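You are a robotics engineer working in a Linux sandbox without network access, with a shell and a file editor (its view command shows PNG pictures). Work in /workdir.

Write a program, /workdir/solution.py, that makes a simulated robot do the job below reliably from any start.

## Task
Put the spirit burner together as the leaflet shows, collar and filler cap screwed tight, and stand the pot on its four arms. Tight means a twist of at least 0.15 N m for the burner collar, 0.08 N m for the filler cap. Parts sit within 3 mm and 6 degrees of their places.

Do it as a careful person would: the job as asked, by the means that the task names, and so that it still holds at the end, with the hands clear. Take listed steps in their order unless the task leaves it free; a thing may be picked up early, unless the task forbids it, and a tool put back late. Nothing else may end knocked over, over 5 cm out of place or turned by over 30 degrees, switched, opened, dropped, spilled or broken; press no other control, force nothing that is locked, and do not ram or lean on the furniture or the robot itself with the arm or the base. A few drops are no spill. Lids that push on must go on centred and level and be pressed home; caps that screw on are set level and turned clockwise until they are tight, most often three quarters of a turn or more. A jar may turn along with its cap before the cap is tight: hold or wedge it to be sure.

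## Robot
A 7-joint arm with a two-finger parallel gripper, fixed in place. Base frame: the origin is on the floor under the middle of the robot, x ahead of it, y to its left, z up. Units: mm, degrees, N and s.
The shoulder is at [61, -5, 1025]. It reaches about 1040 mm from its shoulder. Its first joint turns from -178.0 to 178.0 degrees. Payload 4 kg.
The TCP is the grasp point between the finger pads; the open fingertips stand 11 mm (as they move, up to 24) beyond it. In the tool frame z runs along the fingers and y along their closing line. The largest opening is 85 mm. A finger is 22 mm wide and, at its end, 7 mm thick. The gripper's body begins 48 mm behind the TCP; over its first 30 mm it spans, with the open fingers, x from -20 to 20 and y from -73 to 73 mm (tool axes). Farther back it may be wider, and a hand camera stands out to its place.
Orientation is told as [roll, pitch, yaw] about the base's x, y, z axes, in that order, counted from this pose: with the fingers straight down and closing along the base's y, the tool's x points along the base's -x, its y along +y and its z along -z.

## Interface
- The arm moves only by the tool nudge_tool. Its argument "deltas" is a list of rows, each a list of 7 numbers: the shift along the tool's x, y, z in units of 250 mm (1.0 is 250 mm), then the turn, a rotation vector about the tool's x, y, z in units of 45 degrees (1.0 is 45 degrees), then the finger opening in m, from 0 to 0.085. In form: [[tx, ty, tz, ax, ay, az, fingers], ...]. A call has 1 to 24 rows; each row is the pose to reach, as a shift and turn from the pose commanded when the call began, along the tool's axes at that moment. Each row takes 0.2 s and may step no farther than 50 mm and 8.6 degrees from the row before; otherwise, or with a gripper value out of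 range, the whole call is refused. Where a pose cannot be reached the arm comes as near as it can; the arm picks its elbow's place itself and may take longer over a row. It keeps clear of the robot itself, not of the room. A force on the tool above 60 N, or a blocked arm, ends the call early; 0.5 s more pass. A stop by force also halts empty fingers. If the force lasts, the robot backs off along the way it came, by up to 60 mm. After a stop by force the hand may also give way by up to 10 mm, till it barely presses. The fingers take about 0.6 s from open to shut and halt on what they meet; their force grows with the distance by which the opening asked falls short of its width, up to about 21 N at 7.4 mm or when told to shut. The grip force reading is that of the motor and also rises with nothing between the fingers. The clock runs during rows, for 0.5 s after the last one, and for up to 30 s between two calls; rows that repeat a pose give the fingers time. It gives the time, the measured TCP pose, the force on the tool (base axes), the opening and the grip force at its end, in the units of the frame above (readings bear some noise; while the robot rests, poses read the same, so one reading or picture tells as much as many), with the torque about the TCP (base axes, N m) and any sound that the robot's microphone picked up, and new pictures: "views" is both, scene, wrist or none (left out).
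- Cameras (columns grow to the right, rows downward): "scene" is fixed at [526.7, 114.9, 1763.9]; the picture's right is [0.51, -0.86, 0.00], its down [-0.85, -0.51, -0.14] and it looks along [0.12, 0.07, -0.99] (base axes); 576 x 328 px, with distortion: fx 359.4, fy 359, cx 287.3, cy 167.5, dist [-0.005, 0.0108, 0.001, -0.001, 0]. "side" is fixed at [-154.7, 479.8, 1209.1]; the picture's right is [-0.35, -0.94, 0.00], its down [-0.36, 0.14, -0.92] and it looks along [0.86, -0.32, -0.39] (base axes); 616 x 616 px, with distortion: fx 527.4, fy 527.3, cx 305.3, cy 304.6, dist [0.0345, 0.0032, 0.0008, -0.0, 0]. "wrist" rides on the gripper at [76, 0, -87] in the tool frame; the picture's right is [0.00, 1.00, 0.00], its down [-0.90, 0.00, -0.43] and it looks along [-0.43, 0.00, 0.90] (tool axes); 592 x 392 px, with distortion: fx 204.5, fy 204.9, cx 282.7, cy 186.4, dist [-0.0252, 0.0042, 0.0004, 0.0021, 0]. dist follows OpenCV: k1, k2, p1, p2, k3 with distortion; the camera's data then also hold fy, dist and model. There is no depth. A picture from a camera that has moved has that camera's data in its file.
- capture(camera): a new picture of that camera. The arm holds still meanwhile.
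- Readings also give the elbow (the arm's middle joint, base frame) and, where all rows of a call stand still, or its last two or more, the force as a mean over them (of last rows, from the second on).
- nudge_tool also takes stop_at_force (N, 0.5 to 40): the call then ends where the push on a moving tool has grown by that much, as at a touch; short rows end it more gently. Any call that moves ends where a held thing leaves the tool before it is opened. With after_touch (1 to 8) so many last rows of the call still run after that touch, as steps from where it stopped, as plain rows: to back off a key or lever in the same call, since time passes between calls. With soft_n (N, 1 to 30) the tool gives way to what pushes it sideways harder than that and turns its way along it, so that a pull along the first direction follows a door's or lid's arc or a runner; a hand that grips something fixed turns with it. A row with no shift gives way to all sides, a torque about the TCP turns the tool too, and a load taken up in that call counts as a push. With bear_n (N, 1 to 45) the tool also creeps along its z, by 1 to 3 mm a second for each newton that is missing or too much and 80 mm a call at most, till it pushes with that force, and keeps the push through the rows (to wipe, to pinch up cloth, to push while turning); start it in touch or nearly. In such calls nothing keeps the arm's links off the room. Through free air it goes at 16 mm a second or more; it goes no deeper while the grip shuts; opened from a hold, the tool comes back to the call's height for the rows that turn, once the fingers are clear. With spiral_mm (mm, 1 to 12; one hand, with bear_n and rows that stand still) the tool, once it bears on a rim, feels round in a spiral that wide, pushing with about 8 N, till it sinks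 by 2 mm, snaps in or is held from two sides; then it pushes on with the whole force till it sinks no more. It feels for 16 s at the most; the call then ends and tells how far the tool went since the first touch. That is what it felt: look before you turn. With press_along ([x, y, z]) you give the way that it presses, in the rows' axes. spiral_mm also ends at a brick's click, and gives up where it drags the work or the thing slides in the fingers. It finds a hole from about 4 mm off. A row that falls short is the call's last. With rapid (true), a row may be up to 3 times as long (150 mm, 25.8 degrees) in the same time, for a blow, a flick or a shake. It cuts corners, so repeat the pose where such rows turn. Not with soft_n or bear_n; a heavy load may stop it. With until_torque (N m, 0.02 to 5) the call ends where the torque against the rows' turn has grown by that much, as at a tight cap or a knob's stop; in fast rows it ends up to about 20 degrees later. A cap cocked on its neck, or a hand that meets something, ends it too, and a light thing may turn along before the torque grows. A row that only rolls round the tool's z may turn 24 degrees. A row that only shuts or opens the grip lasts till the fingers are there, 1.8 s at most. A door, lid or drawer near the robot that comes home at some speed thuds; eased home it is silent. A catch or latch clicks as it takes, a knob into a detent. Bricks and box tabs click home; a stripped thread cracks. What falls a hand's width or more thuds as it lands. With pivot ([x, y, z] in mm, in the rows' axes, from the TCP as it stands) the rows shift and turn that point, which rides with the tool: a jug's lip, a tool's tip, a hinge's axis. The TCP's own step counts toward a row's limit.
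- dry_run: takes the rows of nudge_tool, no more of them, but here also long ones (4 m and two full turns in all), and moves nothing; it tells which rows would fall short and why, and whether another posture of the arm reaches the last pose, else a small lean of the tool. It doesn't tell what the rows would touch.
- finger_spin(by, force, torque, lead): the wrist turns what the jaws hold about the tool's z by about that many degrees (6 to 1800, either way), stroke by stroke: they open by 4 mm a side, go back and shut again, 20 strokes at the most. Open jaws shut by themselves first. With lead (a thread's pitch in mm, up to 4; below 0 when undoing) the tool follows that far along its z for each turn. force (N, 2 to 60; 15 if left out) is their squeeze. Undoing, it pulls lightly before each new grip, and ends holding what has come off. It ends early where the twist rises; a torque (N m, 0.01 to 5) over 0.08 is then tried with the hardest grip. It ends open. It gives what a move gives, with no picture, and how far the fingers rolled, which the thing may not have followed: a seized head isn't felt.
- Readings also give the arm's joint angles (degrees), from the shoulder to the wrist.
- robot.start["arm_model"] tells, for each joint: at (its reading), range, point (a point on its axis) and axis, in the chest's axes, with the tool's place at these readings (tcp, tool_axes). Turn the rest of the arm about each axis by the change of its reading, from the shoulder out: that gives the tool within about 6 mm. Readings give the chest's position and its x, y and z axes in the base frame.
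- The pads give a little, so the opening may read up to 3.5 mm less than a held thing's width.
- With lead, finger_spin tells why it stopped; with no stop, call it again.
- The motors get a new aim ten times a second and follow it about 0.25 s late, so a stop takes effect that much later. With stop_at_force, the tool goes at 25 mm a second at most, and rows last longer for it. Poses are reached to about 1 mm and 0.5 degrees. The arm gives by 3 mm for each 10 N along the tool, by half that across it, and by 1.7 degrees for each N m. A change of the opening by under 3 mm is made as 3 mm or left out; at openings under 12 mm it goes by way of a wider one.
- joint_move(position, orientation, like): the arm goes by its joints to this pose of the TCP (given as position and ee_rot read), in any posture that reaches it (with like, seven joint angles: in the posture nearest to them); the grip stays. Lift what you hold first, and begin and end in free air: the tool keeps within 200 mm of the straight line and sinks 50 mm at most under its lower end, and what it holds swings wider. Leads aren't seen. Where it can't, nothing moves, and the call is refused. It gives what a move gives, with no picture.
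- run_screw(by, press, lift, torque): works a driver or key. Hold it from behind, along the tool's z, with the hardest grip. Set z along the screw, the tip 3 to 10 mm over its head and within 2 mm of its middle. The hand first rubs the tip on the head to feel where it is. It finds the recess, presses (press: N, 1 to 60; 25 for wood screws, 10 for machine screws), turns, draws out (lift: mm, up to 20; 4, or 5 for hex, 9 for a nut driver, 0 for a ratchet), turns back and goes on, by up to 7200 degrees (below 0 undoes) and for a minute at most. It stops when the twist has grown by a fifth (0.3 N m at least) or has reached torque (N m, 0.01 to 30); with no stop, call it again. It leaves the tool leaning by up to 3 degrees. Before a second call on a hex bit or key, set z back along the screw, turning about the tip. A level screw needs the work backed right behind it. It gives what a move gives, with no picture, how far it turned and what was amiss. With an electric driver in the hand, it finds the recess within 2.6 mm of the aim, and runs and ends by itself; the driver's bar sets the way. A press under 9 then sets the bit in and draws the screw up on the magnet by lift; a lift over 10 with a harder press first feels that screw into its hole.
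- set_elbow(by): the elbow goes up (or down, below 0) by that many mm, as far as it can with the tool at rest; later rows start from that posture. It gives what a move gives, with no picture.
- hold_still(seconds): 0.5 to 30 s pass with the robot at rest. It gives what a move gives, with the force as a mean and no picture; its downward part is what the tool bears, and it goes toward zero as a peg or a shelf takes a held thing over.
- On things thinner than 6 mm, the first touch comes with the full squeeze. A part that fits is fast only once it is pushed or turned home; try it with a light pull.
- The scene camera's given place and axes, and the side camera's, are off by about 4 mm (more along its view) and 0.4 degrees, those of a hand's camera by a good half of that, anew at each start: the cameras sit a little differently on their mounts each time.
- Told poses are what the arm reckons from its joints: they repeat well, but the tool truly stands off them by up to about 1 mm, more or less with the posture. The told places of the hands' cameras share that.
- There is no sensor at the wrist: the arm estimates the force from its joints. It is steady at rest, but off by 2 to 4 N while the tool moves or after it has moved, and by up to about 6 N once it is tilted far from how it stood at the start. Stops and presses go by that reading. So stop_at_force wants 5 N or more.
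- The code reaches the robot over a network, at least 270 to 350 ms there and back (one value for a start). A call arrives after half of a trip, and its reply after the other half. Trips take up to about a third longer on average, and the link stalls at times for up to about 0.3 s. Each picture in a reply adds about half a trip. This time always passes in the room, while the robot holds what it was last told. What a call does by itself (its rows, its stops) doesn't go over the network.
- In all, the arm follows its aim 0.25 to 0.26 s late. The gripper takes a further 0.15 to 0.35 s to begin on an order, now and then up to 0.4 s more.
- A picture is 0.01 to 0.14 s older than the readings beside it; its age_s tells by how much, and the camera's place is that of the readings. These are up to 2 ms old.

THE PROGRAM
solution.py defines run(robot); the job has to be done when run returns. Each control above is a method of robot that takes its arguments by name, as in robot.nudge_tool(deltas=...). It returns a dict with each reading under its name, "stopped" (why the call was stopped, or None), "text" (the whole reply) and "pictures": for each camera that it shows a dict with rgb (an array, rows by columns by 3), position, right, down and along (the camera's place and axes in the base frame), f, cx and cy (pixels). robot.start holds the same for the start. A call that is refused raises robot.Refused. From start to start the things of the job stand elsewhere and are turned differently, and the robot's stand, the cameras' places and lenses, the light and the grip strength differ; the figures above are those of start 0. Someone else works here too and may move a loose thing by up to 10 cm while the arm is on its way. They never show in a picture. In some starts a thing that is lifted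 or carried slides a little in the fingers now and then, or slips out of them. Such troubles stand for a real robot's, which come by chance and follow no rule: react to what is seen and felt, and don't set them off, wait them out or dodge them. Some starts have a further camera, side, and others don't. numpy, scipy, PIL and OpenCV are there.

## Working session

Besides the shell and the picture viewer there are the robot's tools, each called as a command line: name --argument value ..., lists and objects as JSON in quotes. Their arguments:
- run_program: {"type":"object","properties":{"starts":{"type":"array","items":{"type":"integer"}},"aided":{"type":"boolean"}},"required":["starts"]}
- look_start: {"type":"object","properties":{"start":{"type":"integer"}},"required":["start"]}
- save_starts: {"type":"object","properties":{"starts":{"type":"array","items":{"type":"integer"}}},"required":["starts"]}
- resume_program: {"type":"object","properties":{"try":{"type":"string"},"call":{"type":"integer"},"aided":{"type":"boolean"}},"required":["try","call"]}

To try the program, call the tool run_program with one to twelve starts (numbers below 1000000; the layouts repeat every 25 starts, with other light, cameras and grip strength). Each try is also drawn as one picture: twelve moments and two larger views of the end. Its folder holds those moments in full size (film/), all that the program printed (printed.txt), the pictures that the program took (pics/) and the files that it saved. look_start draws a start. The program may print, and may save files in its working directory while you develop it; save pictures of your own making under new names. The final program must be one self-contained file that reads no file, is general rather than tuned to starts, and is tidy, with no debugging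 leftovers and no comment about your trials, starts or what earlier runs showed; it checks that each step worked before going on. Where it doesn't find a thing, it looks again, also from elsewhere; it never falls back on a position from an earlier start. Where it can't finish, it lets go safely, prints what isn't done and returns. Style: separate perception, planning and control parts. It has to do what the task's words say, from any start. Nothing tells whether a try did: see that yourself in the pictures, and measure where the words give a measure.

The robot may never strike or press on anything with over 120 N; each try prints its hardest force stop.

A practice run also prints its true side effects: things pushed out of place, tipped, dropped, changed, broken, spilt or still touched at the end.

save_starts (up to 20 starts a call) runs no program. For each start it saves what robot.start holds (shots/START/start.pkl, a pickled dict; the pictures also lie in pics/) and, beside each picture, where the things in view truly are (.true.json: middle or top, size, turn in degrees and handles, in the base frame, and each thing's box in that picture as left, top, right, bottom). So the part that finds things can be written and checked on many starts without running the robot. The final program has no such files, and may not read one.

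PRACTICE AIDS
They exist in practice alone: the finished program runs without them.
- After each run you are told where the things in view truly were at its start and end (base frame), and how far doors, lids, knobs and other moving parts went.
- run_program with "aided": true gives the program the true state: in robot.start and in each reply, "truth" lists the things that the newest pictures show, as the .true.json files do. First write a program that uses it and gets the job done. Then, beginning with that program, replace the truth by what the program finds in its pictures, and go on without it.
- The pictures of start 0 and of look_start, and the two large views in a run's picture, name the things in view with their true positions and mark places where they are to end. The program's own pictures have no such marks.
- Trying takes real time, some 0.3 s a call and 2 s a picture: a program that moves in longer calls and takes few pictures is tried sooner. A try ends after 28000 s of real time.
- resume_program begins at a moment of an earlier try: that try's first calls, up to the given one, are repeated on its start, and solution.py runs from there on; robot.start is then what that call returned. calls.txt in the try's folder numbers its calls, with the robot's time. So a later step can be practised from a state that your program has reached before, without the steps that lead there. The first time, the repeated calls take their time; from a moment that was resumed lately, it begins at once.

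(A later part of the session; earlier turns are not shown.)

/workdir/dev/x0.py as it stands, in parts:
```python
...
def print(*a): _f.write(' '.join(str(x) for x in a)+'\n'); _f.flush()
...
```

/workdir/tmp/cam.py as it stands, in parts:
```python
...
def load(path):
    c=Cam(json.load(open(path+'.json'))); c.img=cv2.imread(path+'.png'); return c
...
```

```bash
cd /workdir && cat src/3_views.py | sed -n 1,210p; grep -n "^class Bench" -A110 src/4_finding.py | head -150
```

```text
# ======================================================================================
# Perception: pictures, and fitting shapes to their edges
# ======================================================================================

BOARD_GREY = 128
FIXED = 1e-3
SLIDING = (20, 20, FIXED, FIXED, FIXED, FIXED)
STANDING = (20, 20, FIXED, FIXED, FIXED, 20)
LEVEL = (20, 20, 20, FIXED, FIXED, 20)
FREE = (20, 20, 20, 30, 30, 30)


class Mount:
    """Where the hand's camera sits on the tool, and the gains that make the board read a mid grey."""

    def __init__(self):
        self.pose = CAMERA_MOUNT
        self.gains = np.ones(3)


class View:
    """A picture with its camera: a fixed one, or the hand's if the tool's pose is given."""

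    def __init__(self, picture, mount=None, tool=None, opening=None):
        self.rgb = np.asarray(picture["rgb"])[..., :3]
        self.focal = np.array([picture["f"], picture.get("fy", picture["f"])])
        self.centre = np.array([picture["cx"], picture["cy"]])
        self.distortion = np.array(picture.get("dist", np.zeros(5)), float)
        self.tool, self.opening, self.mount = tool, opening, mount or Mount()
        if tool is None:
            axes = np.transpose([picture["right"], picture["down"], picture["along"]])
            self.mount.pose = Pose(picture["position"], Rotation.from_matrix(axes).as_matrix())
        self.hand = [] if tool is None else [Body(fingers(round(opening)), tool)]

    @property
    def camera(self):
        return self.mount.pose if self.tool is None else self.tool @ self.mount.pose

    def raw(self):
        return self.rgb.astype(np.float32)

    def colours(self, pixels):
        """The balanced colours at an array of pixels."""
        grid = pixels.reshape(len(pixels), -1, 2).astype(np.float32)
        found = cv2.remap(self.raw, grid, None, cv2.INTER_CUBIC, borderMode=cv2.BORDER_REPLICATE)
        return found.reshape(*pixels.shape[:-1], 3) * self.mount.gains

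    def likeness(self, colour, pixels):
        """How well the picture fits a colour at an array of pixels."""
        logs = np.log((np.maximum(self.colours(pixels), 0) + 8) / (BOARD_GREY + 8))
        return COLOURS[colour](logs[..., 0] - logs[..., 1], logs[..., 1] - logs[..., 2], logs.max(-1))

    def uncovered(self, bodies, pixels):
        """1 at the pixels that are in the picture and show neither the hand nor one of the bodies, else 0."""
        mask = np.ones(self.rgb.shape[:2], np.uint8)
        for body in (*self.hand, *bodies):
            for solid in body.shape.solids:
                corners = self.project((body.pose @ solid.pose).to_outer(solid.corners))
                cv2.fillConvexPoly(mask, cv2.convexHull(corners.astype(np.int32)), 0)
        return cv2.remap(cv2.erode(mask, None), pixels.astype(np.float32), None, cv2.INTER_NEAREST)

    def project(self, points):
        seen = self.camera.to_inner(points)
        x, y = np.clip(seen[..., :2] / np.maximum(seen[..., 2:], 1e-3), -3, 3).T
        k1, k2, p1, p2, k3 = self.distortion
        r = x * x + y * y
        radial = 1 + r * (k1 + r * (k2 + r * k3))
        bent = np.array([x * radial + 2 * p1 * x * y + p2 * (r + 2 * x * x),
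                         y * radial + 2 * p2 * x * y + p1 * (r + 2 * y * y)])
        return bent.T * self.focal + self.centre

    def rays(self, pixels):
        flat = ((np.asarray(pixels, float) - self.centre) / self.focal).reshape(-1, 1, 2)
        straight = cv2.undistortPoints(flat, np.eye(3), self.distortion)[:, 0]
        return unit(np.c_[straight, np.ones(len(straight))]) @ self.camera.R.T

    def on_level(self, pixels, z):
        """Where the pixels' rays meet the level z."""
        eye, rays = self.camera.p, self.rays(pixels)
        return eye + rays * ((z - eye[2]) / np.minimum(rays[:, 2], -0.05))[:, None]

    def contains(self, pixels, margin=4):
        return ((pixels > margin) & (pixels < np.array(self.rgb.shape[1::-1]) - 1 - margin)).all(-1)


@dataclass
class Edges:
    """A body's visible edges in a view: points in its own frame, their pixels and the ways across them."""
    points: np.ndarray
    pixels: np.ndarray
    normals: np.ndarray


def visible_edges(view, body, others=()):
    eye = view.camera.p
    points, tangents = body.shape.edges(body.pose.to_inner(eye))
    places = body.pose.to_outer(points)
    seen = view.contains(view.project(places))
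    for blocker in (body, *view.hand, *others):
        seen[seen] = ~blocker.hides(eye, places[seen])
    pixels = view.project(places[seen])
    ways = unit(view.project(places[seen] + 0.1 * tangents[seen] @ body.pose.R.T) - pixels)
    return Edges(points[seen], pixels, np.c_[ways[:, 1], -ways[:, 0]])


def nearest_steps(view, edges, reach):
    """The offsets in pixels to the likeliest colour step across each edge point, and how clear that step is."""
    if not len(edges.pixels):
        return np.zeros(0), np.zeros(0)
    offsets = np.arange(-reach - 1.25, reach + 1.3, 0.5)
    across = edges.pixels[:, None] + offsets[:, None] * edges.normals[:, None]
    ways = edges.normals[:, None, ::-1] * (-1, 1)
    colours = sum(view.colours(across + k * ways) for k in (-1, 0, 1)) / 3
    steps = norm(colours[:, 3:] + colours[:, 2:-1] - colours[:, 1:-2] - colours[:, :-3]) / 2
    offsets = (offsets[3:] + offsets[:-3])[1:-1] / 2
    before, here, after = steps[:, :-2], steps[:, 1:-1], steps[:, 2:]
    likelihood = ((here >= before) & (here > after)) * np.sqrt(here) * np.exp(-(offsets / reach) ** 2 / 0.72)
    best = np.arange(len(steps)), likelihood.argmax(1)
    fraction = (before - after)[best] / np.minimum((before - 2 * here + after)[best], -1e-6)
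    clearness = (likelihood[best] > 0) * np.clip((here[best] - 4) / 16, 0, 1)
    return offsets[best[1]] + np.clip(fraction, -1, 1) / 4, clearness


def edge_equations(view, body, edges, targets):
    """The misses in pixels, and how they change with the body's pose and with the camera's mount."""
    places, camera = body.pose.to_outer(edges.points), view.camera
    seen = camera.to_inner(places)
    sideways = edges.normals * view.focal / seen[:, 2:]
    pull = np.c_[sideways, -(sideways * seen[:, :2]).sum(1) / seen[:, 2]] @ camera.R.T
    by_body = np.c_[pull, np.radians(np.cross(places - body.middle, pull))]
    tool = np.eye(3) if view.tool is None else view.tool.R
    by_mount = -np.c_[pull @ tool, np.radians(np.cross(places - camera.p, pull)) @ tool]
    return ((view.project(places) - targets) * edges.normals).sum(1), by_body, by_mount


def fit(body, views, slack, reaches=(5, 4, 3, 2, 2), others=(), axes=np.eye(3), mount=None):
    """Moves a body till its edges lie on those in the views.

    slack tells how far it may well shift along and turn about the axes. With a mount, that is fitted too, and the
    finger pads, whose place on the tool is known, help with it.
    """
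    frame = np.kron(np.eye(2), axes)
    stiffness = np.diag(np.r_[slack, [3 if mount else FIXED] * 3, [0.3 if mount else FIXED] * 3] ** -2.0)
    moved = np.zeros(12)
    sightings = [(view, body) for view in views]
    if mount:
        sightings += [(view, Body(Shape(*pads(view.opening)), view.tool)) for view in views[-2:]]
    for reach in reaches:
        matches = []
        for view, seen in sightings:
            edges = visible_edges(view, seen, others)
            offsets, weights = nearest_steps(view, edges, reach)
            matches.append((view, seen, edges, edges.pixels + offsets[:, None] * edges.normals, weights))
        for _ in range(3):
            matrix, vector = stiffness.copy(), -stiffness @ moved
            for view, seen, edges, targets, weights in matches:
                misses, by_body, by_mount = edge_equations(view, seen, edges, targets)
                slopes = np.c_[by_body @ frame * (seen is body), by_mount]
                weighted = slopes.T * weights / (1 + (misses / max(0.4, reach / 4)) ** 2)
                matrix += weighted @ slopes
                vector -= weighted @ misses
            step = np.linalg.solve(matrix, vector)
            moved += step
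            body.pose = body.pose.turned(axes @ step[3:6], body.middle).shifted(axes @ step[:3])
            if mount:
                mount.pose = mount.pose.turned(step[9:], mount.pose.p).shifted(step[6:9])
    return body


def edges_shown(body, views, others=()):
    """For each visible edge point of a body, how well the views show it, from 0 to 1."""
    steps = [nearest_steps(view, visible_edges(view, body, others), 2) for view in views]
    return np.concatenate([[], *[weights * np.exp(-(offsets / 1.2) ** 2) for offsets, weights in steps]])


def edge_support(body, views, others=()):
    """The share of a body's visible edges that the views show."""
    shown = edges_shown(body, views, others)
    return shown.sum() / max(len(shown), 30)


def colour_support(body, colour, views, others=()):
    """How well the views show a colour on what is to be seen of a body."""
    shown = []
    for view in views:
        eye, radius = view.camera.p, body.shape.radius
        facing = Pose(body.middle, turn(turn_between(Z, body.middle - eye)))
        rays = unit(facing.to_outer(grid(radius, radius, radius / 20)).reshape(-1, 3) - eye)
        depths = body.shape.depth(body.pose.to_inner(eye), rays @ body.pose.R)
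        points = eye + (rays * depths[:, None])[depths < np.inf]
        seen = view.contains(view.project(points))
        for blocker in (*view.hand, *others):
            seen &= ~blocker.hides(eye, points)
        if seen.any():
            shown.extend(view.likeness(colour, view.project(points[seen])))
    return np.sum(shown) / max(len(shown), 30)


def best_shown(bodies, views, others=()):
    return max(bodies, key=lambda body: edge_support(body, views, others))


def swung(body, angles):
    """The body turned about its own axis by each of the angles."""
    return [Body(body.shape, body.pose @ upright(0 * Z, angle)) for angle in angles]


17:class Bench:
18-    """What is known of the workplace: the board, the tank, the loose things and the parts on the tank."""
19-
20-    def __init__(self):
21-        self.board = self.tank = None
22-        self.loose = {}
23-        self.stowed = set()
24-        self.seated = {}
25-
26-    def things(self):
27-        return {**self.loose, **{part: Body(part.shape, self.tank.pose @ pose) for part, pose in self.seated.items()}}
28-
29-    def bodies(self, without=None):
30-        return [self.tank, *[body for thing, body in self.things().items() if thing is not without]]
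31-
32-    def alike(self, thing):
33-        """The other bodies that have this thing's colour."""
34-        colours = ("steel", "dark") if thing.colour == "steel" else (thing.colour,)
35-        found = [body for other, body in self.things().items() if other is not thing and other.colour in colours]
36-        return found + [self.tank] * (thing.colour in ("brass", "wood"))
37-
38-    def seat(self, part):
39-        return Berth(self.tank, part.seat, *part.rims)
40-
41-    def holder(self, part):
42-        """The body of the holder that a part stands in, if it does."""
43-        for holder, (parts, _) in HOLDERS.items():
44-            if part in parts and part in self.stowed:
45-                return self.loose.get(holder)
46-        return None
47-
48-    def free_slots(self, part):
49-        """The berths in the holder that takes this kind of part."""
50-        taken = [self.loose[other].pose.p for other in self.stowed if other is not part]
51-        return [Berth(self.loose[holder], pose, *holder.rims)
52-                for holder, (parts, slots) in HOLDERS.items() if part in parts and holder in self.loose
53-                for slot in slots for pose in slot
54-                if all(norm(self.loose[holder].pose.to_outer(pose.p) - place) > 15 for place in taken)]
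55-
56-    @property
57-    def level(self):
58-        return self.board.pose.p[2]
59-
60-    def beyond(self, points):
61-        """How far the points lie outside the board's edge."""
62-        return (np.abs(self.board.pose.to_inner(points)[..., :2]) - BOARD_HALF).max(-1)
63-
64-    def over_tank(self, point):
65-        return norm(self.tank.pose.to_inner(point)[:2]) < TANK_RADIUS
66-
67-    def ground(self, points, margin=0):
68-        return self.level - BOARD_THICKNESS * (self.beyond(points) > margin)
69-
70-    def unrest(self, thing, body):
71-        """How far a body is from lying at rest: sunk into the ground, or hovering clear of everything."""
72-        points = body.pose.to_outer(body.shape.skin)
73-        sunk = (self.ground(points, -4) - points[:, 2]).max()
74-        gaps = [other.gap(points, 30) for other in self.bodies(thing)]
75-        return max(sunk, min((points[:, 2] - self.ground(points, 4)).min(), *gaps))
76-
77-
78-def grid(half_x, half_y, cell):
79-    """Points of the plane z = 0, in rows along x."""
80-    x, y = np.meshgrid(*[np.arange(-(half // cell), half // cell + 1) * cell for half in (half_x, half_y)])
81-    return np.dstack([x, y, 0 * x])
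82-
83-
84-def overhead(views, colour, points, covers=()):
85-    """How well a grid of points fits a colour: the mean of the views, where near ones count most."""
86-    total, weight = 0, 1e-12
87-    for view in views:
88-        pixels = view.project(points)
89-        nearness = view.uncovered((), pixels) / norm(points - view.camera.p) ** 4
90-        total = total + nearness * view.likeness(colour, pixels) * view.uncovered(covers, pixels)
91-        weight = weight + nearness
92-    return (total / weight).astype(np.float32)
93-
94-
95-def ring_round(centre):
96-    """Points on the board just outside the tank."""
97-    return centre + (TANK_RADIUS + 14) * np.array([[direction(angle) for angle in range(0, 360, 4)]])
98-
99-
100-def spot_tank(view):
101-    """The tank's rough place: a round brass patch on plain grey, as far off as its size tells."""
102-    pixels = np.dstack(np.meshgrid(*map(np.arange, view.rgb.shape[1::-1])))
103-    brass = (view.likeness("brass", pixels) > 0.5).astype(np.uint8)
104-    brass = cv2.morphologyEx(cv2.morphologyEx(brass, cv2.MORPH_CLOSE, None), cv2.MORPH_OPEN, None)
105-    eye, best, found = view.camera.p, 0.55, None
106-    for contour in cv2.findContours(brass, cv2.RETR_EXTERNAL, cv2.CHAIN_APPROX_NONE)[0]:
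107-        if cv2.contourArea(contour) < 600 or not view.contains(contour, 1).all():
108-            continue
109-        outline = view.on_level(contour[:, 0], eye[2] - 100)[:, :2].astype(np.float32)
110-        centre, radius = cv2.minEnclosingCircle(outline)
111-        roundness = cv2.contourArea(cv2.convexHull(outline)) / (np.pi * radius ** 2)
112-        place = eye + (np.r_[centre, eye[2] - 100] - eye) * TANK_RADIUS / radius - Z * 6
113-        disc = place + grid(55, 55, 4)
114-        ring = np.log(view.colours(view.project(ring_round(place)))[0].clip(0) + 8)
115-        cast = np.median(ring, axis=0)
116-        plain = np.mean(np.ptp(ring - cast, axis=1) < 0.15) * (np.ptp(cast) < 0.45)
117-        score = roundness ** 2 * np.sqrt(plain * view.likeness("brass", view.project(disc)).mean())
118-        if score > best:
119-            best, found = score, place
120-    return found
121-
122-
123-def balance(view, place):
124-    """Sets the camera's gains by the board round the tank."""
125-    board = np.median(view.colours(view.project(ring_round(place)))[0], axis=0)
126-    view.mount.gains = view.mount.gains * BOARD_GREY / board
127-
```

```bash
cd /workdir && ls shots shots/3 shots/3/* | head -70; ls tmp/*.py | tr '\n' ' '; ls -la tmp/*.pkl; cat dev/state.py
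```

```text
shots/3/start.pkl

shots:
0
1
10
11
12
13
14
15
16
17
18
19
2
20
21
22
23
24
25
26
28
29
3
30
31
4
5
50
6
7
8
9

shots/3:
pics
start.pkl

shots/3/pics:
000_scene.json
000_scene.png
000_scene.true.json
000_side.json
000_side.png
000_side.true.json
000_wrist.json
000_wrist.png
000_wrist.true.json
tmp/all.py tmp/built.py tmp/cam.py tmp/ed1.py tmp/ed10.py tmp/ed11.py tmp/ed12.py tmp/ed13.py tmp/ed14.py tmp/ed15.py tmp/ed16.py tmp/ed17.py tmp/ed18.py tmp/ed19.py tmp/ed2.py tmp/ed20.py tmp/ed21.py tmp/ed22.py tmp/ed23.py tmp/ed24.py tmp/ed25.py tmp/ed26.py tmp/ed27.py tmp/ed28.py tmp/ed29.py tmp/ed3.py tmp/ed30.py tmp/ed31.py tmp/ed4.py tmp/ed40.py tmp/ed41.py tmp/ed42.py tmp/ed43.py tmp/ed44.py tmp/ed45.py tmp/ed46.py tmp/ed5.py tmp/ed6.py tmp/ed7.py tmp/ed8.py tmp/ed9.py tmp/g.py tmp/hs.py tmp/j1.py tmp/lg.py tmp/mont.py tmp/solution_027.py tmp/t1.py tmp/t10.py tmp/t2.py tmp/t3.py tmp/t4.py tmp/t5.py tmp/t6.py tmp/t7.py tmp/t8.py tmp/t9.py tmp/tab.py tmp/u1.py tmp/u10.py tmp/u11.py tmp/u12.py tmp/u13.py tmp/u14.py tmp/u15.py tmp/u16.py tmp/u17.py tmp/u18.py tmp/u19.py tmp/u2.py tmp/u20.py tmp/u21.py tmp/u22.py tmp/u23.py tmp/u24.py tmp/u3.py tmp/u4.py tmp/u5.py tmp/u6.py tmp/u7.py tmp/u8.py tmp/u9.py tmp/v1.py tmp/v2.py tmp/v3.py tmp/v4.py tmp/w0.py tmp/w1.py tmp/w10.py tmp/w11.py tmp/w12.py tmp/w13.py tmp/w14.py tmp/w15.py tmp/w16.py tmp/w17.py tmp/w18.py tmp/w19.py tmp/w2.py tmp/w20.py tmp/w21.py tmp/w22.py tmp/w23.py tmp/w24.py tmp/w3.py tmp/w4.py tmp/w5.py tmp/w6.py tmp/w7.py tmp/w8.py tmp/w9.py tmp/x1.py tmp/x10.py tmp/x11.py tmp/x2.py tmp/x3.py tmp/x4.py tmp/x5.py tmp/x6.py tmp/x7.py tmp/x8.py tmp/x9.py tmp/y1.py tmp/y10.py tmp/y11.py tmp/y12.py tmp/y13.py tmp/y14.py tmp/y15.py tmp/y16.py tmp/y17.py tmp/y18.py tmp/y1b.py tmp/y2.py tmp/y3.py tmp/y4.py tmp/y5.py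 tmp/y6.py tmp/y7.py tmp/y8.py tmp/y9.py -rw-r--r-- 1 agent agent  6681 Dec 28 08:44 tmp/bench22.pkl
-rw-r--r-- 1 agent agent  6515 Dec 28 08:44 tmp/bench4.pkl
-rw-r--r-- 1 agent agent 10315 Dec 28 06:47 tmp/cal8.pkl
-rw-r--r-- 1 agent agent 15880 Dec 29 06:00 tmp/ly0.pkl
-rw-r--r-- 1 agent agent 15880 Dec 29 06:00 tmp/ly1.pkl
-rw-r--r-- 1 agent agent  1742 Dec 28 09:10 tmp/mounts.pkl
-rw-r--r-- 1 agent agent 20226 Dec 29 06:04 tmp/rec0.pkl
-rw-r--r-- 1 agent agent 12796 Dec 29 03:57 tmp/rec0_old.pkl
-rw-r--r-- 1 agent agent 20035 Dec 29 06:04 tmp/rec1.pkl
-rw-r--r-- 1 agent agent 12595 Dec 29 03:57 tmp/rec1_old.pkl
-rw-r--r-- 1 agent agent 15302 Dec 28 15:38 tmp/stock0.pkl
-rw-r--r-- 1 agent agent 14063 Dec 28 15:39 tmp/stock1.pkl
"""usage: state.py RUN_startN 'done indices' -> dev/e11.py, a harness that resumes the job in that state"""
import sys; sys.path.insert(0,'/workdir/dev')
from lib import *
run=sys.argv[1]; done=eval(sys.argv[2]); m=Mount(); V=views_of(run,m)
k=next(i for i,v in enumerate(V) if v.tag=='survey'); views=V[k-6:k]
place=spot_tank(views[0]); balance(views[0],place); tank=find_tank(place,views,m); board=find_board(views,tank)
print(tank.pose.p,tank.pose.yaw,m.pose.p)
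P=lambda p:f"Pose({p.p.tolist()},np.array({p.R.tolist()}))"
open('/workdir/dev/e11.py','w').write(f'''

def run(robot):
    job=Job(robot); b=job.bench
    job.arm.mount.pose={P(m.pose)}; job.arm.mount.gains=np.array({m.gains.tolist()})
    b.tank=Body(TANK,{P(tank.pose)}); b.board=Body(BOARD,{P(board.pose)})
    for i in {list(done)}: b.seated[PARTS[i]]=PARTS[i].seat; job.done.add(PARTS[i])
    try: job.survey(); job.assemble(); print('DONE')
    except (Stuck,Mishap) as e: print('Stopped',e)
    job.withdraw()
''')
```

```bash
cd /workdir && grep -l "resting" tmp/*.py | tr '\n' ' '; sed -n 1,16p src/4_finding.py; sed -n 127,449p src/4_finding.py
```

```text
tmp/built.py tmp/ed3.py tmp/ed8.py tmp/solution_027.py tmp/t10.py tmp/u17.py tmp/u24.py tmp/w12.py # ======================================================================================
# Perception: finding things
# ======================================================================================

STEEL_SHARE = 0.3


@dataclass
class Berth:
    """Where a part is let down on a host: its pose there, and the first and last heights at which it may catch."""
    host: Body
    seat: Pose
    entry: float
    rim: float




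def find_tank(place, views, mount=None):
    """The tank near a place: first its round body, then its sockets, then the peg and the filler neck."""
    tank = Body(Shape(TANK.solids[0]), Pose(place))
    fit(tank, views, LEVEL if mount else SLIDING, (14, 12, 10, 8, 6, 5, 4), mount=mount)
    for yaws in (range(0, 90, 3), range(0, 360, 90)):
        tank = best_shown(swung(Body(TANK, tank.pose), yaws), views)
        fit(tank, views, LEVEL if mount else STANDING, (8, 6, 5, 4, 3, 2, 2), mount=mount)
    return tank


def track_tank(pose, views, others):
    """The tank, which may have slid or turned somewhat from a pose."""
    centred = fit(Body(Shape(TANK.solids[0]), pose), views, SLIDING, (12, 9, 6, 4), others)
    guesses = Body(TANK, pose), best_shown(swung(Body(TANK, centred.pose), range(-30, 31, 3)), views, others)
    return best_shown([fit(guess, views, STANDING, others=others) for guess in guesses], views, others)


def find_board(views, tank):
    """The grey rectangle that the tank stands on."""
    cell = 5
    points = tank.pose.p + grid(500, 500, cell)
    grey = overhead(views, "grey", points)
    window, best = grid(350, 350, cell), []
    for yaw in range(0, 180, 2):
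        outside = (np.abs(upright(-Z, yaw).to_inner(window)[..., :2]) - BOARD_HALF).max(-1)
        kernel = np.select([outside < -25, outside < 0, outside < 25], [0.2, 1, -1]).astype(np.float32)
        scores = cv2.matchTemplate(grey - 0.5, kernel, cv2.TM_CCORR)
        _, score, _, (column, row) = cv2.minMaxLoc(scores)
        best.append((score, upright(points[row + len(window) // 2, column + len(window) // 2], yaw)))
    return fit(Body(BOARD, max(best, key=lambda entry: entry[0])[1]), views, STANDING, (8, 6, 4, 3), [tank])


def sieves(thing):
    """The ways in which a thing stands out: each a colour, a height, a size and the weight of its surround."""
    if thing is TUBE:
        # Of a standing tube it is the wick that shows, of a lying one its sheen.
        return [("white", 48, 4, 1.5), ("white", 8, 4, 2)]
    height, size = min(thing.shape.middle[2], 20), 0.45 * min(thing.shape.radius, 65)
    return [(thing.colour, height, size, surround) for surround in (2, 1)]


def blobs(thing, views, bench, floor, sieve):
    """The places over a floor at which a patch stands out as the sieve tells; the clearest first."""
    colour, height, size, surround = sieve
    cell = norm(floor[0, 1, :2] - floor[0, 0, :2])
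    likeness = overhead(views, colour, floor + Z * height, bench.alike(thing))
    if colour == "wood":
        likeness *= bench.beyond(floor) < -3
    narrow, wide = (cv2.GaussianBlur(likeness, (0, 0), spread / cell) for spread in (size, 3 * size))
    response = (narrow - surround * wide) * np.interp(bench.beyond(floor), (25, 90), (1, 0.3))
    peaks = (response == cv2.dilate(response, np.ones((9, 9)))) & (response > 0.01)
    return floor[peaks][np.argsort(-response[peaks])] + Z * min(height, 20)


def spots(thing, views, bench):
    """The places where a thing may be, on the ground or on the burner, the likeliest first."""
    ground = bench.board.pose.to_outer(grid(*(BOARD_HALF + 90), 2))
    ground[..., 2] = bench.ground(ground)
    top = bench.tank.pose.to_outer(grid(120, 120, 2) + Z * TANK_TOP)
    ranked = [entry for sieve in sieves(thing) for entry in enumerate(blobs(thing, views, bench, ground, sieve)[:5])]
    for floor, sieve in itertools.product((top, top + Z * 20), reversed(sieves(thing))):
        raised = [place for place in blobs(thing, views, bench, floor, sieve) if bench.over_tank(place)]
        ranked += enumerate(raised[:1], 1)
    places = []
    for _, place in sorted(ranked, key=lambda entry: entry[0]):
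        if all(norm(place - other) > 8 for other in places):
            places.append(place)
    return places[:10]


class Patch:
    """A square of one view round a place, for laying a thing's outline over its colour."""

    HALF = 20

    def __init__(self, view, thing, place, shifts, covers):
        self.eye, self.blank = view.camera.p, thing.blank
        cell = thing.shape.radius / (self.HALF - 5)
        frame = Pose(place, turn(turn_between(Z, place - self.eye)))
        margin = int(norm(shifts).max() / cell) + 1
        points = frame.to_outer(grid(self.HALF + margin, self.HALF + margin, 1) * cell)
        pixels = view.project(points)
        self.known = view.uncovered(covers, pixels).astype(np.float32)
        self.likeness = (view.likeness(thing.colour, pixels) * self.known).astype(np.float32)
        self.rays = unit(points[margin:-margin, margin:-margin] - self.eye)
        self.offsets = ((shifts @ frame.R)[None, :, :2] / cell + margin).astype(np.float32)

    def overlap(self, body):
        """For each shift of the body, what its outline shares with the colour, and what the two cover together."""
        sight = body.pose.to_inner(self.eye), self.rays.reshape(-1, 3) @ body.pose.R
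        inside = body.shape.depth(*sight) < (self.blank.depth(*sight) if self.blank else np.inf)
        inside = inside.reshape(self.rays.shape[:2]).astype(np.float32)
        border = cv2.dilate(inside, None, iterations=5) - inside
        shared = cv2.matchTemplate(self.likeness, inside, cv2.TM_CCORR)
        seen = cv2.matchTemplate(0.2 + 0.8 * self.known, inside, cv2.TM_CCORR)
        joint = seen + cv2.matchTemplate(self.likeness, border, cv2.TM_CCORR)
        return np.array([cv2.remap(table, self.offsets, None, cv2.INTER_LINEAR)[0] for table in (shared, joint)])


def sketches(thing, place, views, bench):
    """The thing in its attitudes, each shifted to where it best covers its colour, with that share; best first."""
    step = 1.2 + thing.shape.radius / 15
    shifts = np.array(list(itertools.product(range(-6, 7), repeat=3))) * step
    patches = [Patch(view, thing, place, shifts, bench.alike(thing)) for view in views]
    ground = bench.ground(place + shifts, -8) - shifts[:, 2]

    def sketch(attitude):
        body = Body(thing.shape, Pose(place - attitude @ thing.shape.heart, attitude))
        shared, joint = sum(patch.overlap(body) for patch in patches)
        sunk = ground - body.corners[:, 2].min()
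        shares = shared / joint - 0.03 * np.maximum(sunk - step, 0) - 0.002 * np.maximum(-sunk - BOARD_THICKNESS, 0)
        body.pose = body.pose.shifted(shifts[shares.argmax()])
        return shares.max(), body

    def ranked(entries):
        return sorted(entries, key=lambda entry: -entry[0])

    found = ranked(map(sketch, thing.attitudes))
    if thing in ARMS:
        found = ranked(found + list(map(sketch, ON_EDGE)))[:12]
        for angle in (12, -12, 6, -6):
            found = [ranked([entry, *[sketch(turn(axis * angle) @ entry[1].pose.R) for axis in (X, Y, Z)]])[0]
                     for entry in found]
    return ranked(found)


def traces(thing, place, views, bench):
    """The thing standing, leaning and lying in all directions, each shifted to where the views show most of its
    edges; best first. This serves for bare steel, which mirrors what is round it."""
    def steps(view, body, shifts):
        edges = visible_edges(view, body)
        if not len(edges.pixels):
            return np.zeros((len(shifts), 1))
        pixels = edges.pixels[::4] + (view.project(body.middle + shifts) - view.project(body.middle))[:, None]
        across, lengthwise = (norm(view.colours(pixels + way) - view.colours(pixels - way))
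                              for way in (1.3 * edges.normals[::4], edges.normals[::4, ::-1] * (-1.3, 1.3)))
        return np.clip((across - lengthwise) / 25, -0.3, 1) * view.uncovered(bench.bodies(thing), pixels)

    raised, found = place[2] > bench.level + TANK_TOP, []
    for attitude in attitudes((0, 1), *[(18, 6), (36, 10)] * int(raised)) + attitudes((90, 36))[:18]:
        body = Body(thing.shape, Pose(place - attitude @ thing.shape.heart, attitude))
        rises = range(-12, 13, 6) if raised else [bench.ground(place, 5) - body.corners[:, 2].min()]
        shifts = np.vstack([grid(36, 36, 2.4).reshape(-1, 3) + Z * rise for rise in rises])
        scores = np.hstack([steps(view, body, shifts) for view in views]).mean(1)
        found.append((scores.max(), Body(thing.shape, body.pose.shifted(shifts[scores.argmax()]))))
    return [body for _, body in sorted(found, key=lambda entry: -entry[0])]


def marking(body, views):
    """How plainly the light mark of a steel body stands out in the views: 1 is as much as can be expected."""
    colour, *zones, contrast = MARKS[body.shape]
    mark, beside = (colour_support(Body(zone, body.pose), colour, views, [body]) for zone in zones)
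    return (mark - beside) / contrast


def end_for_end(body):
    return Body(body.shape, body.pose.turned(body.pose.R[:, 0] * 180, body.middle))


def right_way_round(tube, views):
    """The tube's body, turned end for end if the views show the wick at its other end."""
    return max(tube, end_for_end(tube), key=lambda body: marking(body, views))


def lying_tube(place, views, bench):
    """The tube lying on the ground near a place, and how much the views look like it. Its edges are faint there; what
    shows is a pale sheen that ends in the broader wick, and a shade round both."""
    x, y, _ = np.moveaxis(grid(36, 12, 1), -1, 0)
    shade, sheen, wick = (cv2.GaussianBlur(np.float32((abs(x - middle) < length) & (abs(y) < width)), (0, 0), blur)
                          for middle, length, width, blur in ((0, 25, 7, 4), (0, 25, 3, 1.3), (21, 4.5, 5.5, 1)))
    pattern, found = np.maximum(sheen, 1.1 * wick) - 0.6 * shade, []
    for yaw in range(0, 360, 4):
        frame = upright(at_height(place, bench.ground(place) + 6), yaw)
        picture = overhead(views, "pale", frame.to_outer(grid(66, 42, 1) + Z * 2))
        picture[::2] += 0.04  # A faint ruling keeps blank stretches from matching.
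        _, match, _, (column, row) = cv2.minMaxLoc(cv2.matchTemplate(picture, pattern, cv2.TM_CCOEFF_NORMED))
        found.append((Body(WICK, frame @ Pose((column - 30, row - 30, 0), turn(Y * 90)) @ Pose(-WICK.middle)), match))
    body, match = max(found, key=lambda entry: entry[1])
    body = right_way_round(body, views)
    return body, match * np.clip(marking(body, views), 0, 1)


def recognise(thing, place, views, bench):
    """The thing near a place as it lies there, with how well its colour and its edges agree with the views."""
    others = [bench.board, *bench.bodies(thing)]
    ranked = sketches(thing, place, views, bench)
    finalists = ranked[:8] + [entry for entry in ranked[8:] if entry[1].pose.tilt % 180 < 1 and not thing.keyed]
    if thing.colour == "steel":
        last_seen = [replace(body) for known, body in bench.loose.items() if known is thing]
        finalists += [(0.9 * ranked[0][0], body) for body in traces(thing, place, views, bench)[:3] + last_seen]
        # On the tank it mirrors the brass, so there a lack of its own colour says little.
        finalists = [(max(share, STEEL_SHARE * bench.over_tank(place)), body) for share, body in finalists]
    results = []
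    for share, body in finalists:
        fit(body, views, LEVEL if thing in HOLDERS else FREE, (6, 4, 3, 2), others)
        share -= 0.05 * max(0, bench.unrest(thing, body) - 4)
        results.append((share, body, edges_shown(body, views, others)))
    count = max(len(shown) for _, _, shown in results) + 1
    share, body, _ = max(results, key=lambda entry: entry[0] + 2 * (entry[2] - 0.45).sum() / count)
    if thing is TUBE:
        body = right_way_round(body, views)
    settle(thing, body, views, bench)
    shown, unhidden = edges_shown(body, views, others), edges_shown(body, views)
    support = shown.sum() / max(len(shown), len(unhidden) / 3, 30)
    marked = np.clip(marking(body, views), 0.2, 1) if clarity(thing, body) < 1 else 1
    if thing is TUBE and not bench.over_tank(place):
        lying, match = lying_tube(place, views, bench)
        if match > support * marked:
            return lying, STEEL_SHARE, match
    return body, min(share, share * marked), support


def settle(thing, body, views, bench):
    """Refines a body's pose. One that is nearly level and nearly on the ground is taken to stand there."""
    others = [bench.board, *bench.bodies(thing)]
    fit(body, views, FREE, (3, 2, 2), others)
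    if thing.reversible and body.pose.tilt > 90:
        body.pose = end_for_end(body).pose
    if not thing.keyed:
        body.pose = Pose(body.pose.p, turn(Z * bearing(body.pose.axis)) @ turn(Y * body.pose.tilt))
    normal = body.pose.R[:, 1] if thing in ARMS else body.pose.axis
    level = [axis for axis in (Z, -Z) if angle_between(normal, axis) < 10]
    if level:
        standing = Body(body.shape, body.pose.turned(turn_between(normal, level[0]), body.middle))
        floating = standing.corners[:, 2].min() - bench.ground(body.middle)
        if abs(floating) < 4:
            body.pose = standing.pose.shifted(-Z * floating)
            fit(body, views, STANDING if thing.keyed else SLIDING, (3, 2, 2), others)


def still_shown(body, views):
    """How well the views show a body standing about where it stood."""
    return edge_support(fit(Body(body.shape, body.pose), views, STANDING), views)


def nearest_views(views, place, count=4):
    """The views that show a place from nearest."""
    seeing = [view for view in views if view.uncovered((), view.project(place + grid(20, 20, 20))).all()]
    return sorted(seeing, key=lambda view: norm(view.camera.p - place))[:count]


def search(thing, views, bench, rejected=()):
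    """The body that is likeliest to be this thing anywhere on or by the board, or None."""
    best, found = 0.6, None
    for place in spots(thing, views, bench):
        near = nearest_views(views, place)
        if not near:
            continue
        body, share, support = recognise(thing, place, near, bench)
        doubts = sum(norm(body.middle - other) < 20 for other in rejected) + (len(near) == 1)
        score = share + support - max(0, bench.beyond(body.middle) - 30) / 200 - 0.2 * doubts
        heart = body.pose.to_outer([thing.shape.heart])
        if score > best and not any(other.gap(heart, 0) < -2 for other in bench.bodies(thing)):
            best, found = score, body
        if best > 1.3:
            break
    return found


def clarity(thing, body):
    """How plainly a thing can be expected to show. Bare steel that leans or lies mirrors what is under it."""
    return 0.72 if thing.colour == "steel" and 10 < body.pose.tilt < 170 else 1


def is_there(thing, body, views, others):
    """Whether the views show a thing as this body, by its edges and its colour."""
    support = edge_support(body, views, others)
    return support > 0.42 and support + colour_support(body, thing.colour, views, others) > 0.72


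def fit_stowed(part, pose, views, others):
    """A part that stands in a slot. A flat one counts as not leaning sideways: held so, it would jam."""
    slack = 3, 3, 0.3, FIXED if part.keyed else 1.5, 1.5, 1.5
    return fit(Body(part.shape, pose), views, slack, (4, 3, 2, 2), others, pose.R)


def occupant(part, holder, slot, views, bench):
    """The part as it stands in a holder's slot, or None if the slot is empty."""
    near = nearest_views(views, holder.pose.to_outer(slot[0].p), 5)
    others = bench.bodies(part)
    body = best_shown([fit_stowed(part, holder.pose @ pose, near, others) for pose in slot], near, others)
    return body if near and is_there(part, body, near, others) else None


def take_stock(views, bench, rejected):
    """Finds the holders and all parts that are not yet on the tank."""
    bench.loose, bench.stowed = {}, set()
    for thing, (parts, slots) in HOLDERS.items():
        holder = search(thing, views, bench)
        if holder is None:
            continue
        bench.loose[thing] = holder
        wanted = [part for part in parts if part not in bench.seated]
        for slot in slots:
            body = occupant(wanted[0], holder, slot, views, bench) if wanted else None
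            if body is not None:
                bench.stowed.add(wanted[0])
                bench.loose[wanted.pop(0)] = body
    for part in sorted(PARTS, key=lambda part: (part is TUBE or part in ARMS, -part.shape.radius)):
        if part not in bench.seated and part not in bench.loose:
            body = search(part, views, bench, rejected[part])
            if body is not None:
                bench.loose[part] = body


def slide(shape, held, view):
    """How far a gripped shape has slid down from its pose in the tool's frame: 0 unless the view clearly shows it."""
    def shown(drop):
        return edge_support(Body(shape, (view.tool @ held).shifted(-Z * drop)), [view]) + 0.15 * (drop == 0)

    return max([0, *range(2, 13)], key=shown)


def off_seat(part, views, bench):
    """A part as it is seen about its seat: the body, its shift and its turn from there, and how well it shows."""
    others, seat = bench.bodies(part), Body(part.shape, bench.tank.pose @ part.seat)
    body = fit(Body(part.shape, seat.pose), views, (4, 4, 6, 3, 3, FIXED), others=others)
    if part.keyed:
        body = fit(best_shown(swung(body, range(-12, 13)), views, others), views, (4, 4, 6, 3, 3, 3), others=others)
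    angle = norm(turn_vector(body.pose.R @ seat.pose.R.T))
    return body, body.middle - seat.middle, angle, edge_support(body, views, others)
```

```bash
cd /workdir && cat tmp/u17.py; echo ------; cat tmp/u24.py; echo -----; cat tmp/w12.py; echo ----; python3 -c "
import json
d=json.load(open('shots/3/pics/000_scene.true.json'))
print(json.dumps(d)[:2500])"; cat tmp/tab.py
```

```text
from u15 import *
def sim(b,pl,p,start,out,always=False):
    for k in range(5):
        g=pl.grip(start,p,b.loose[p],k+1)
        if g is None: out.append(p.name[-5:]+' NONE'); break
        pick=b.loose[p].pose@g.held.inverse(); del b.loose[p]; b.stowed.discard(p)
        desc=f"{p.name[-5:]} w{g.width:.0f} p{180-g.held.tilt:.0f}"+(f" c{bearing(g.held.R[1])%180:.0f} z{g.held.p[2]:.0f}" if p.name=="pot" else "")
        if g.goal=='board':
            tool=pl.resting(pick,g)
            if tool is None: out.append(desc+' NOREST'); break
            b.loose[p]=Body(p.shape,tool@g.held); start=tool; out.append(desc+f' board t{b.loose[p].pose.tilt:.0f}'); continue
        c,be=pl.docking(pick,g,[b.seat(p)] if g.goal=='seat' else b.free_slots(p)); tool=be.host.pose@be.seat@g.held.inverse(); start=tool
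        if g.goal=='slot': b.loose[p]=Body(p.shape,be.host.pose@be.seat); b.stowed.add(p); out.append(desc+f' slot c{c:.1f}'); continue
        L=max(norm(to_wrist(pick.shifted(Z*LIFT))),norm(to_wrist(tool.shifted(Z*(p.rims[0]+HOVER-p.seat.p[2])))))
        if always or k or L>724 or g.held.tilt<170 or (c>1.5 and not p.torque) or (p in ARMS and g.width>5): out.append(desc+f" L{L:.0f} c{c:.1f}")
        break
    b.loose.pop(p,None)
    return start
if __name__=='__main__':
  for s in map(int,sys.argv[1:]):
    b=bench_of(s); pl=Planner(b); start=Pose((550,200,900),pointing_down(20)); out=[]; t0=time.time(); pl.allot_arms(); out.append(f"{time.time()-t0:.1f}s")
    for p in PARTS:
        if p in b.loose: start=sim(b,pl,p,start,out)
        b.seated[p]=p.seat
    print(s,'|'.join(out),f'{time.time()-t0:.0f}s',flush=True)
------
from u23 import *
import collections
pi,k=map(int,sys.argv[1:3])
rs=np.random.RandomState(k*17+pi); s=rs.randint(25); b=bench_of(s); pl=Planner(b); pl.allot_arms(); p=PARTS[pi]
for q in PARTS[:pi]: b.loose.pop(q,None); b.stowed.discard(q); b.seated[q]=q.seat
b.stowed.discard(p); b.loose[p]=body=lying(p,rs,b)
orig=pl.appraise_grip; log=[]
def spy(part,body,hold,pitch,axes,goal):
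    r=orig(part,body,hold,pitch,axes,goal); log.append((goal,round(pitch),round(r[0],1))); return r
pl.appraise_grip=spy; start=Pose((550,200,900),pointing_down(20))
for it in range(3):
    body=b.loose[p]; log.clear()
    print('at',b.board.pose.to_inner(body.middle),'axis',round(bearing(body.pose.axis)),'near',[(t.name,round(o.gap(body.corners,30))) for t,o in b.things().items() if t is not p and o.gap(body.corners,30)<30],b.tank.gap(body.corners,30))
    g=pl.grip(start,p,body,it*2+1); print(len(log),collections.Counter(l[0] for l in log),[l for l in log if l[0]!="board"][:10])
    if g is None or g.goal!='board': break
    pick=body.pose@g.held.inverse(); del b.loose[p]; start=pl.resting(pick,g); b.loose[p]=Body(p.shape,start@g.held)
body=b.loose[p]
for hold,pitch,on in approaches(p):
    t=body.pose@on
    if hold.width==12 and abs(pitch)==45 and t.tilt>100:
        g=Grip(p,on.inverse(),12,26,'slot'); print(pitch,round(strain(t),1),round(pl.exposure(t.shifted(Z*10),26,6,p),1),t.R[:,0],[round(pl.docking(t,g,[be])[0],1) for be in b.free_slots(p)+[b.seat(p)]])
for hold,pitch,on in approaches(p):
    t=body.pose@on
    if hold.width==12 and abs(pitch)==45 and t.tilt>100:
        t=t.shifted(Z*10); pts,m=hand_points(26); pts=t.to_outer(pts)
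        print(pitch,'ground',(pts[:,2]-m-b.ground(pts,1)).min().round(1),[(th.name,round(o.gap(pts,30),1)) for th,o in b.things().items() if o.gap(pts,30)<30],b.tank.gap(pts,30), t.p-body.pose.p)
side=bearing(body.pose.axis); place=at_height(body.pose.to_outer(p.shape.heart),b.level)
ng=upright(place + Z * 32 + direction(side) * 18, side) @ Pose(R=turn(Y * 47) @ pointing_down(180)); print(ng.p-body.pose.p,ng.axis,ng.R[:,0],pl.exposure(ng,26,10,p))
-----
from w1 import *
import warnings,collections; warnings.simplefilter('ignore')
C=load(); S={**pickle.load(open('stock0.pkl','rb')),**pickle.load(open('stock1.pkl','rb'))}; T=PARTS+list(HOLDERS)
for i in sorted(S):
    c=C[i]; b=bench(c); q,L,st=S[i]; b.loose={T[k]:Body(T[k].shape,v) for k,v in L.items()}; b.stowed={T[k] for k in st}
    body=b.loose[T[q]]
    if T[q] in ARMS:
        for k in list(b.stowed):
            if k in ARMS: b.stowed.discard(k); b.seated[k]=k.seat; del b.loose[k]
    pl=Planner(b); p=T[q]; start=c['close'][-1].tool; t0=time.time()
    g=pl.grip(start,p,body,1)
    s=f"{i} {p.name} tilt {body.pose.tilt:.0f} normal {angle_between(body.pose.R[:,1],Z):.0f} "
    if g is None: print(s,'NO GRIP'); continue
    tool=body.pose@g.held.inverse()
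    s+=f"{g.goal} w{g.width} lean {180-tool.tilt:.0f} pitch {180-g.held.tilt:.0f}"
    if g.goal=='board':
        del b.loose[p]; r=pl.resting(tool,g)
        s+=' NO REST' if r is None else f" -> tilt {(r@g.held).tilt:.0f} normal {angle_between((r@g.held).R[:,1],Z):.0f} bar {(r@g.held).R[2,0]:.1f} hover {Body(p.shape,r@g.held).corners[:,2].min()-b.level:.0f}"
    print(s,round(time.time()-t0))
----
{"time_s": 0.0, "things": [{"name": "spirit tank", "centre": [561.0, 350.0, 761.0], "size": [164.0, 164.0, 48.0], "yaw": -50.0, "tilt": 0, "foot_top_z": [737.0, 785.0], "box": [221, 116, 282, 176]}, {"name": "wick tube", "centre": [361.0, 354.0, 767.0], "size": [12.0, 12.0, 50.0], "yaw": -45.0, "tilt": 0, "foot_top_z": [742.0, 792.0], "box": [259, 215, 265, 222]}, {"name": "fibre seal", "centre": [411.0, 220.0, 734.0], "size": [21.0, 21.0, 4.0], "yaw": -32.0, "tilt": 59, "foot_top_z": [722.0, 747.0], "box": [307, 188, 314, 196]}, {"name": "flame crown", "centre": [441.0, 431.0, 743.0], "size": [26.0, 28.0, 13.0], "yaw": -37.0, "tilt": 0, "foot_top_z": [737.0, 750.0], "box": [222, 189, 234, 201]}, {"name": "wind guard", "centre": [389.0, 556.0, 756.0], "size": [58.0, 58.0, 38.0], "yaw": 157.0, "tilt": 0, "foot_top_z": [737.0, 775.0], "box": [167, 210, 194, 235]}, {"name": "copper snuffer", "centre": [392.0, 406.0, 757.0], "size": [21.0, 21.0, 40.0], "yaw": -96.0, "tilt": 0, "foot_top_z": [737.0, 777.0], "box": [236, 206, 245, 216]}, {"name": "pot arm", "centre": [558.0, 193.0, 779.0], "size": [52.0, 4.0, 75.0], "yaw": -135.0, "tilt": 2, "foot_top_z": [740.0, 817.0], "box": [302, 121, 319, 141]}, {"name": "pot arm", "centre": [585.0, 166.0, 779.0], "size": [52.0, 4.0, 75.0], "yaw": -135.0, "tilt": 2, "foot_top_z": [740.0, 817.0], "box": [310, 109, 328, 130]}, {"name": "pot arm",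 "centre": [612.0, 139.0, 779.0], "size": [52.0, 4.0, 75.0], "yaw": -135.0, "tilt": 2, "foot_top_z": [740.0, 817.0], "box": [319, 98, 336, 119]}, {"name": "pot arm", "centre": [639.0, 113.0, 779.0], "size": [52.0, 4.0, 75.0], "yaw": -135.0, "tilt": 2, "foot_top_z": [740.0, 817.0], "box": [326, 87, 344, 107]}, {"name": "one cup pot", "centre": [720.0, 235.0, 778.0], "size": [133.0, 62.0, 82.0], "yaw": 34.0, "tilt": 0, "foot_top_z": [737.0, 819.0], "box": [265, 56, 304, 105]}, {"name": "burner collar", "centre": [229.0, 430.0, 740.0], "size": [30.0, 32.0, 18.0], "yaw": 59.0, "tilt": 29, "foot_top_z": [723.0, 758.0], "box": [234, 271, 248, 286]}, {"name": "filler cap", "centre": [402.0, 326.0, 747.0], "size": [21.0, 21.0, 20.0], "yaw": 101.0, "tilt": 0, "foot_top_z": [737.0, 757.0], "box": [267, 197, 275, 206]}, {"name": "arm rack", "centre": [583.0, 138.0, 749.0], "size": [144.0, 44.0, 25.0], "yaw": -45.0, "tilt": 0, "foot_top_z": [737.0, 762.0], "box": [306, 97, 350, 150]}, {"name": "wick block", "centre": [361.0, 354.0, 747.0], "size": [36.0, 36.0, 20.0], "yaw": -45.0, "tilt": 0, "foo
import json,glob,pickle,os,numpy as np,sys
def things(s):
    out={}
    for f in glob.glob(f'/workdir/shots/{s}/pics/*.true.json'):
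        for t in json.load(open(f))['things']:
            out[(t['name'],tuple(t['centre']))]=t
    return list(out.values())
if __name__=='__main__':
  for s in sorted(int(x) for x in os.listdir('/workdir/shots')):
    T=things(s)
    d=pickle.load(open(f'/workdir/shots/{s}/start.pkl','rb'))
    wb=[t for t in T if t['name']=='wick tube'][0]
    c=np.array(wb['centre'][:2])+np.array([162,-29])
    u=np.array([1,-1])/2**.5; v=np.array([1,1])/2**.5
    print('---',s,'board',c,list(d['pictures']),d['position'])
    line=''
    for t in sorted(T,key=lambda t:t['name']):
        if t['name'] in('spirit tank','fibre seal','flame crown','wind guard','copper snuffer','burner collar','filler cap','one cup pot'):
            p=np.array(t['centre'][:2])-c
            flag='' if t['tilt']==0 and t['foot_top_z'][0]==737 else f" **z{t['centre'][2]:.0f} tilt{t['tilt']}**"
            line+=f"{t['name'].split()[-1]}({p@u:.0f},{p@v:.0f}"+(f",y{t['yaw']:.0f}" if t['name'] in('spirit tank','one cup pot') else '')+f"){flag} "
    print('   ',line)
```

```bash
cd /workdir && cat tmp/u15.py; echo -----; cat tmp/u23.py
```

```text
import sys; sys.path.insert(0,'/workdir/dev')
from lib import *
from tab import things
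def bench_of(s):
    T=things(s); g=lambda n:[t for t in T if t['name']==n]
    b=Bench(); t=g('spirit tank')[0]; b.tank=Body(TANK,upright((*t['centre'][:2],737),t['yaw']))
    w=g('wick tube')[0]['centre']; b.board=Body(BOARD,upright((w[0]+163,w[1]-28,737),-45))
    rack,blk=HOLDERS; b.loose[blk]=Body(WICK_BLOCK,upright((*w[:2],737),-45)); b.loose[TUBE]=Body(WICK,Pose((*w[:2],742)))
    b.loose[rack]=Body(RACK,upright((w[0]+223,w[1]-216,737),-45))
    slots=sorted([b.loose[rack].pose@sl[0] for sl in HOLDERS[rack][1]],key=lambda p:norm(p.p-SHOULDER))
    for a,p in zip(ARMS,slots): b.loose[a]=Body(POT_ARM,p@Pose(R=turn(Y*1.0))); b.stowed.add(a)
    for p in PARTS:
        ts=g({'pot':'one cup pot'}.get(p.name,p.name))
        if ts and p is not TUBE:
            t=ts[0]
            if t['tilt']<3: b.loose[p]=Body(p.shape,upright((*t['centre'][:2],t['foot_top_z'][0]),t['yaw'])@Pose(-p.shape.middle*(1,1,0)))
    return b
if __name__=='__main__':
  for s in map(int,sys.argv[1:]):
    b=bench_of(s); pl=Planner(b); start=Pose((550,200,900),pointing_down(20)); out=[]; t0=time.time()
    for p in PARTS:
        if p in b.loose:
            g=pl.grip(start,p,b.loose[p])
            if g is None: out.append(p.name[-5:]+' NONE')
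            elif g.goal!="seat": out.append(p.name[-5:]+' '+g.goal)
            else:
                pick=b.loose[p].pose@g.held.inverse(); c,be=pl.docking(pick,g,[b.seat(p)]); tool=b.tank.pose@be.seat@g.held.inverse(); start=tool
                L=max(norm(to_wrist(pick.shifted(Z*LIFT))),norm(to_wrist(tool.shifted(Z*(p.rims[0]+HOVER-p.seat.p[2])))))
                if L>724 or g.held.tilt<170 or c>1.5: out.append(f"{p.name[-5:]} p{180-g.held.tilt:.0f} L{L:.0f} c{c:.1f}")
            del b.loose[p]; b.stowed.discard(p)
        if p.torque:
            c,tool=pl.docking(start,central_grip(p),[b.seat(p)])
            if c>1: out.append(f'{p.name[-5:]} screw {c:.1f}')
        b.seated[p]=p.seat
    print(s,round(norm((b.tank.pose.p-SHOULDER)[:2])),round(b.tank.pose.yaw),'|'.join(out),f'{time.time()-t0:.0f}s')
-----
from u17 import *
def lying(p,rs,b):
    for _ in range(200):
        R=turn(Z*rs.uniform(0,360))
        if p in ARMS: R=R@turn(X*rs.choice([90,-90]))
        elif p.name=='pot': R=R@turn(X*rs.choice([95,-95]))
        else: R=R@turn(Y*(rs.choice([90,180]) if p.name in('burner collar','flame crown','filler cap') else 100 if p.name=='copper snuffer' else 90))
        c=b.board.pose.to_outer(np.r_[rs.uniform(-1,1,2)*(BOARD_HALF-20),0])
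        body=Body(p.shape,Pose(c-R@p.shape.middle,R)); body.pose=body.pose.shifted(Z*(737-body.corners[:,2].min()))
        pts=np.vstack([(body.pose@s.pose).to_outer(s.rims[0]) for s in p.shape.solids])
        if min(o.gap(pts,5) for o in b.bodies(p))>=5 and b.beyond(pts).max()<5: return body
if __name__=='__main__':
  for pi in map(int,sys.argv[2:]):
    for k in range(int(sys.argv[1])):
        rs=np.random.RandomState(k*17+pi); s=rs.randint(25); b=bench_of(s); pl=Planner(b); pl.allot_arms(); p=PARTS[pi]
        for q in PARTS[:pi]: b.loose.pop(q,None); b.stowed.discard(q); b.seated[q]=q.seat
        b.stowed.discard(p); b.loose[p]=body=lying(p,rs,b); out=[]; t0=time.time()
        sim(b,pl,p,Pose((550,200,900),pointing_down(20)),out,True)
        print(k,s,b.board.pose.to_inner(body.middle)[:2].round(),round(body.pose.tilt),p.name[-5:],'|'.join(o[6:] for o in out),f'{time.time()-t0:.0f}s',flush=True)
```

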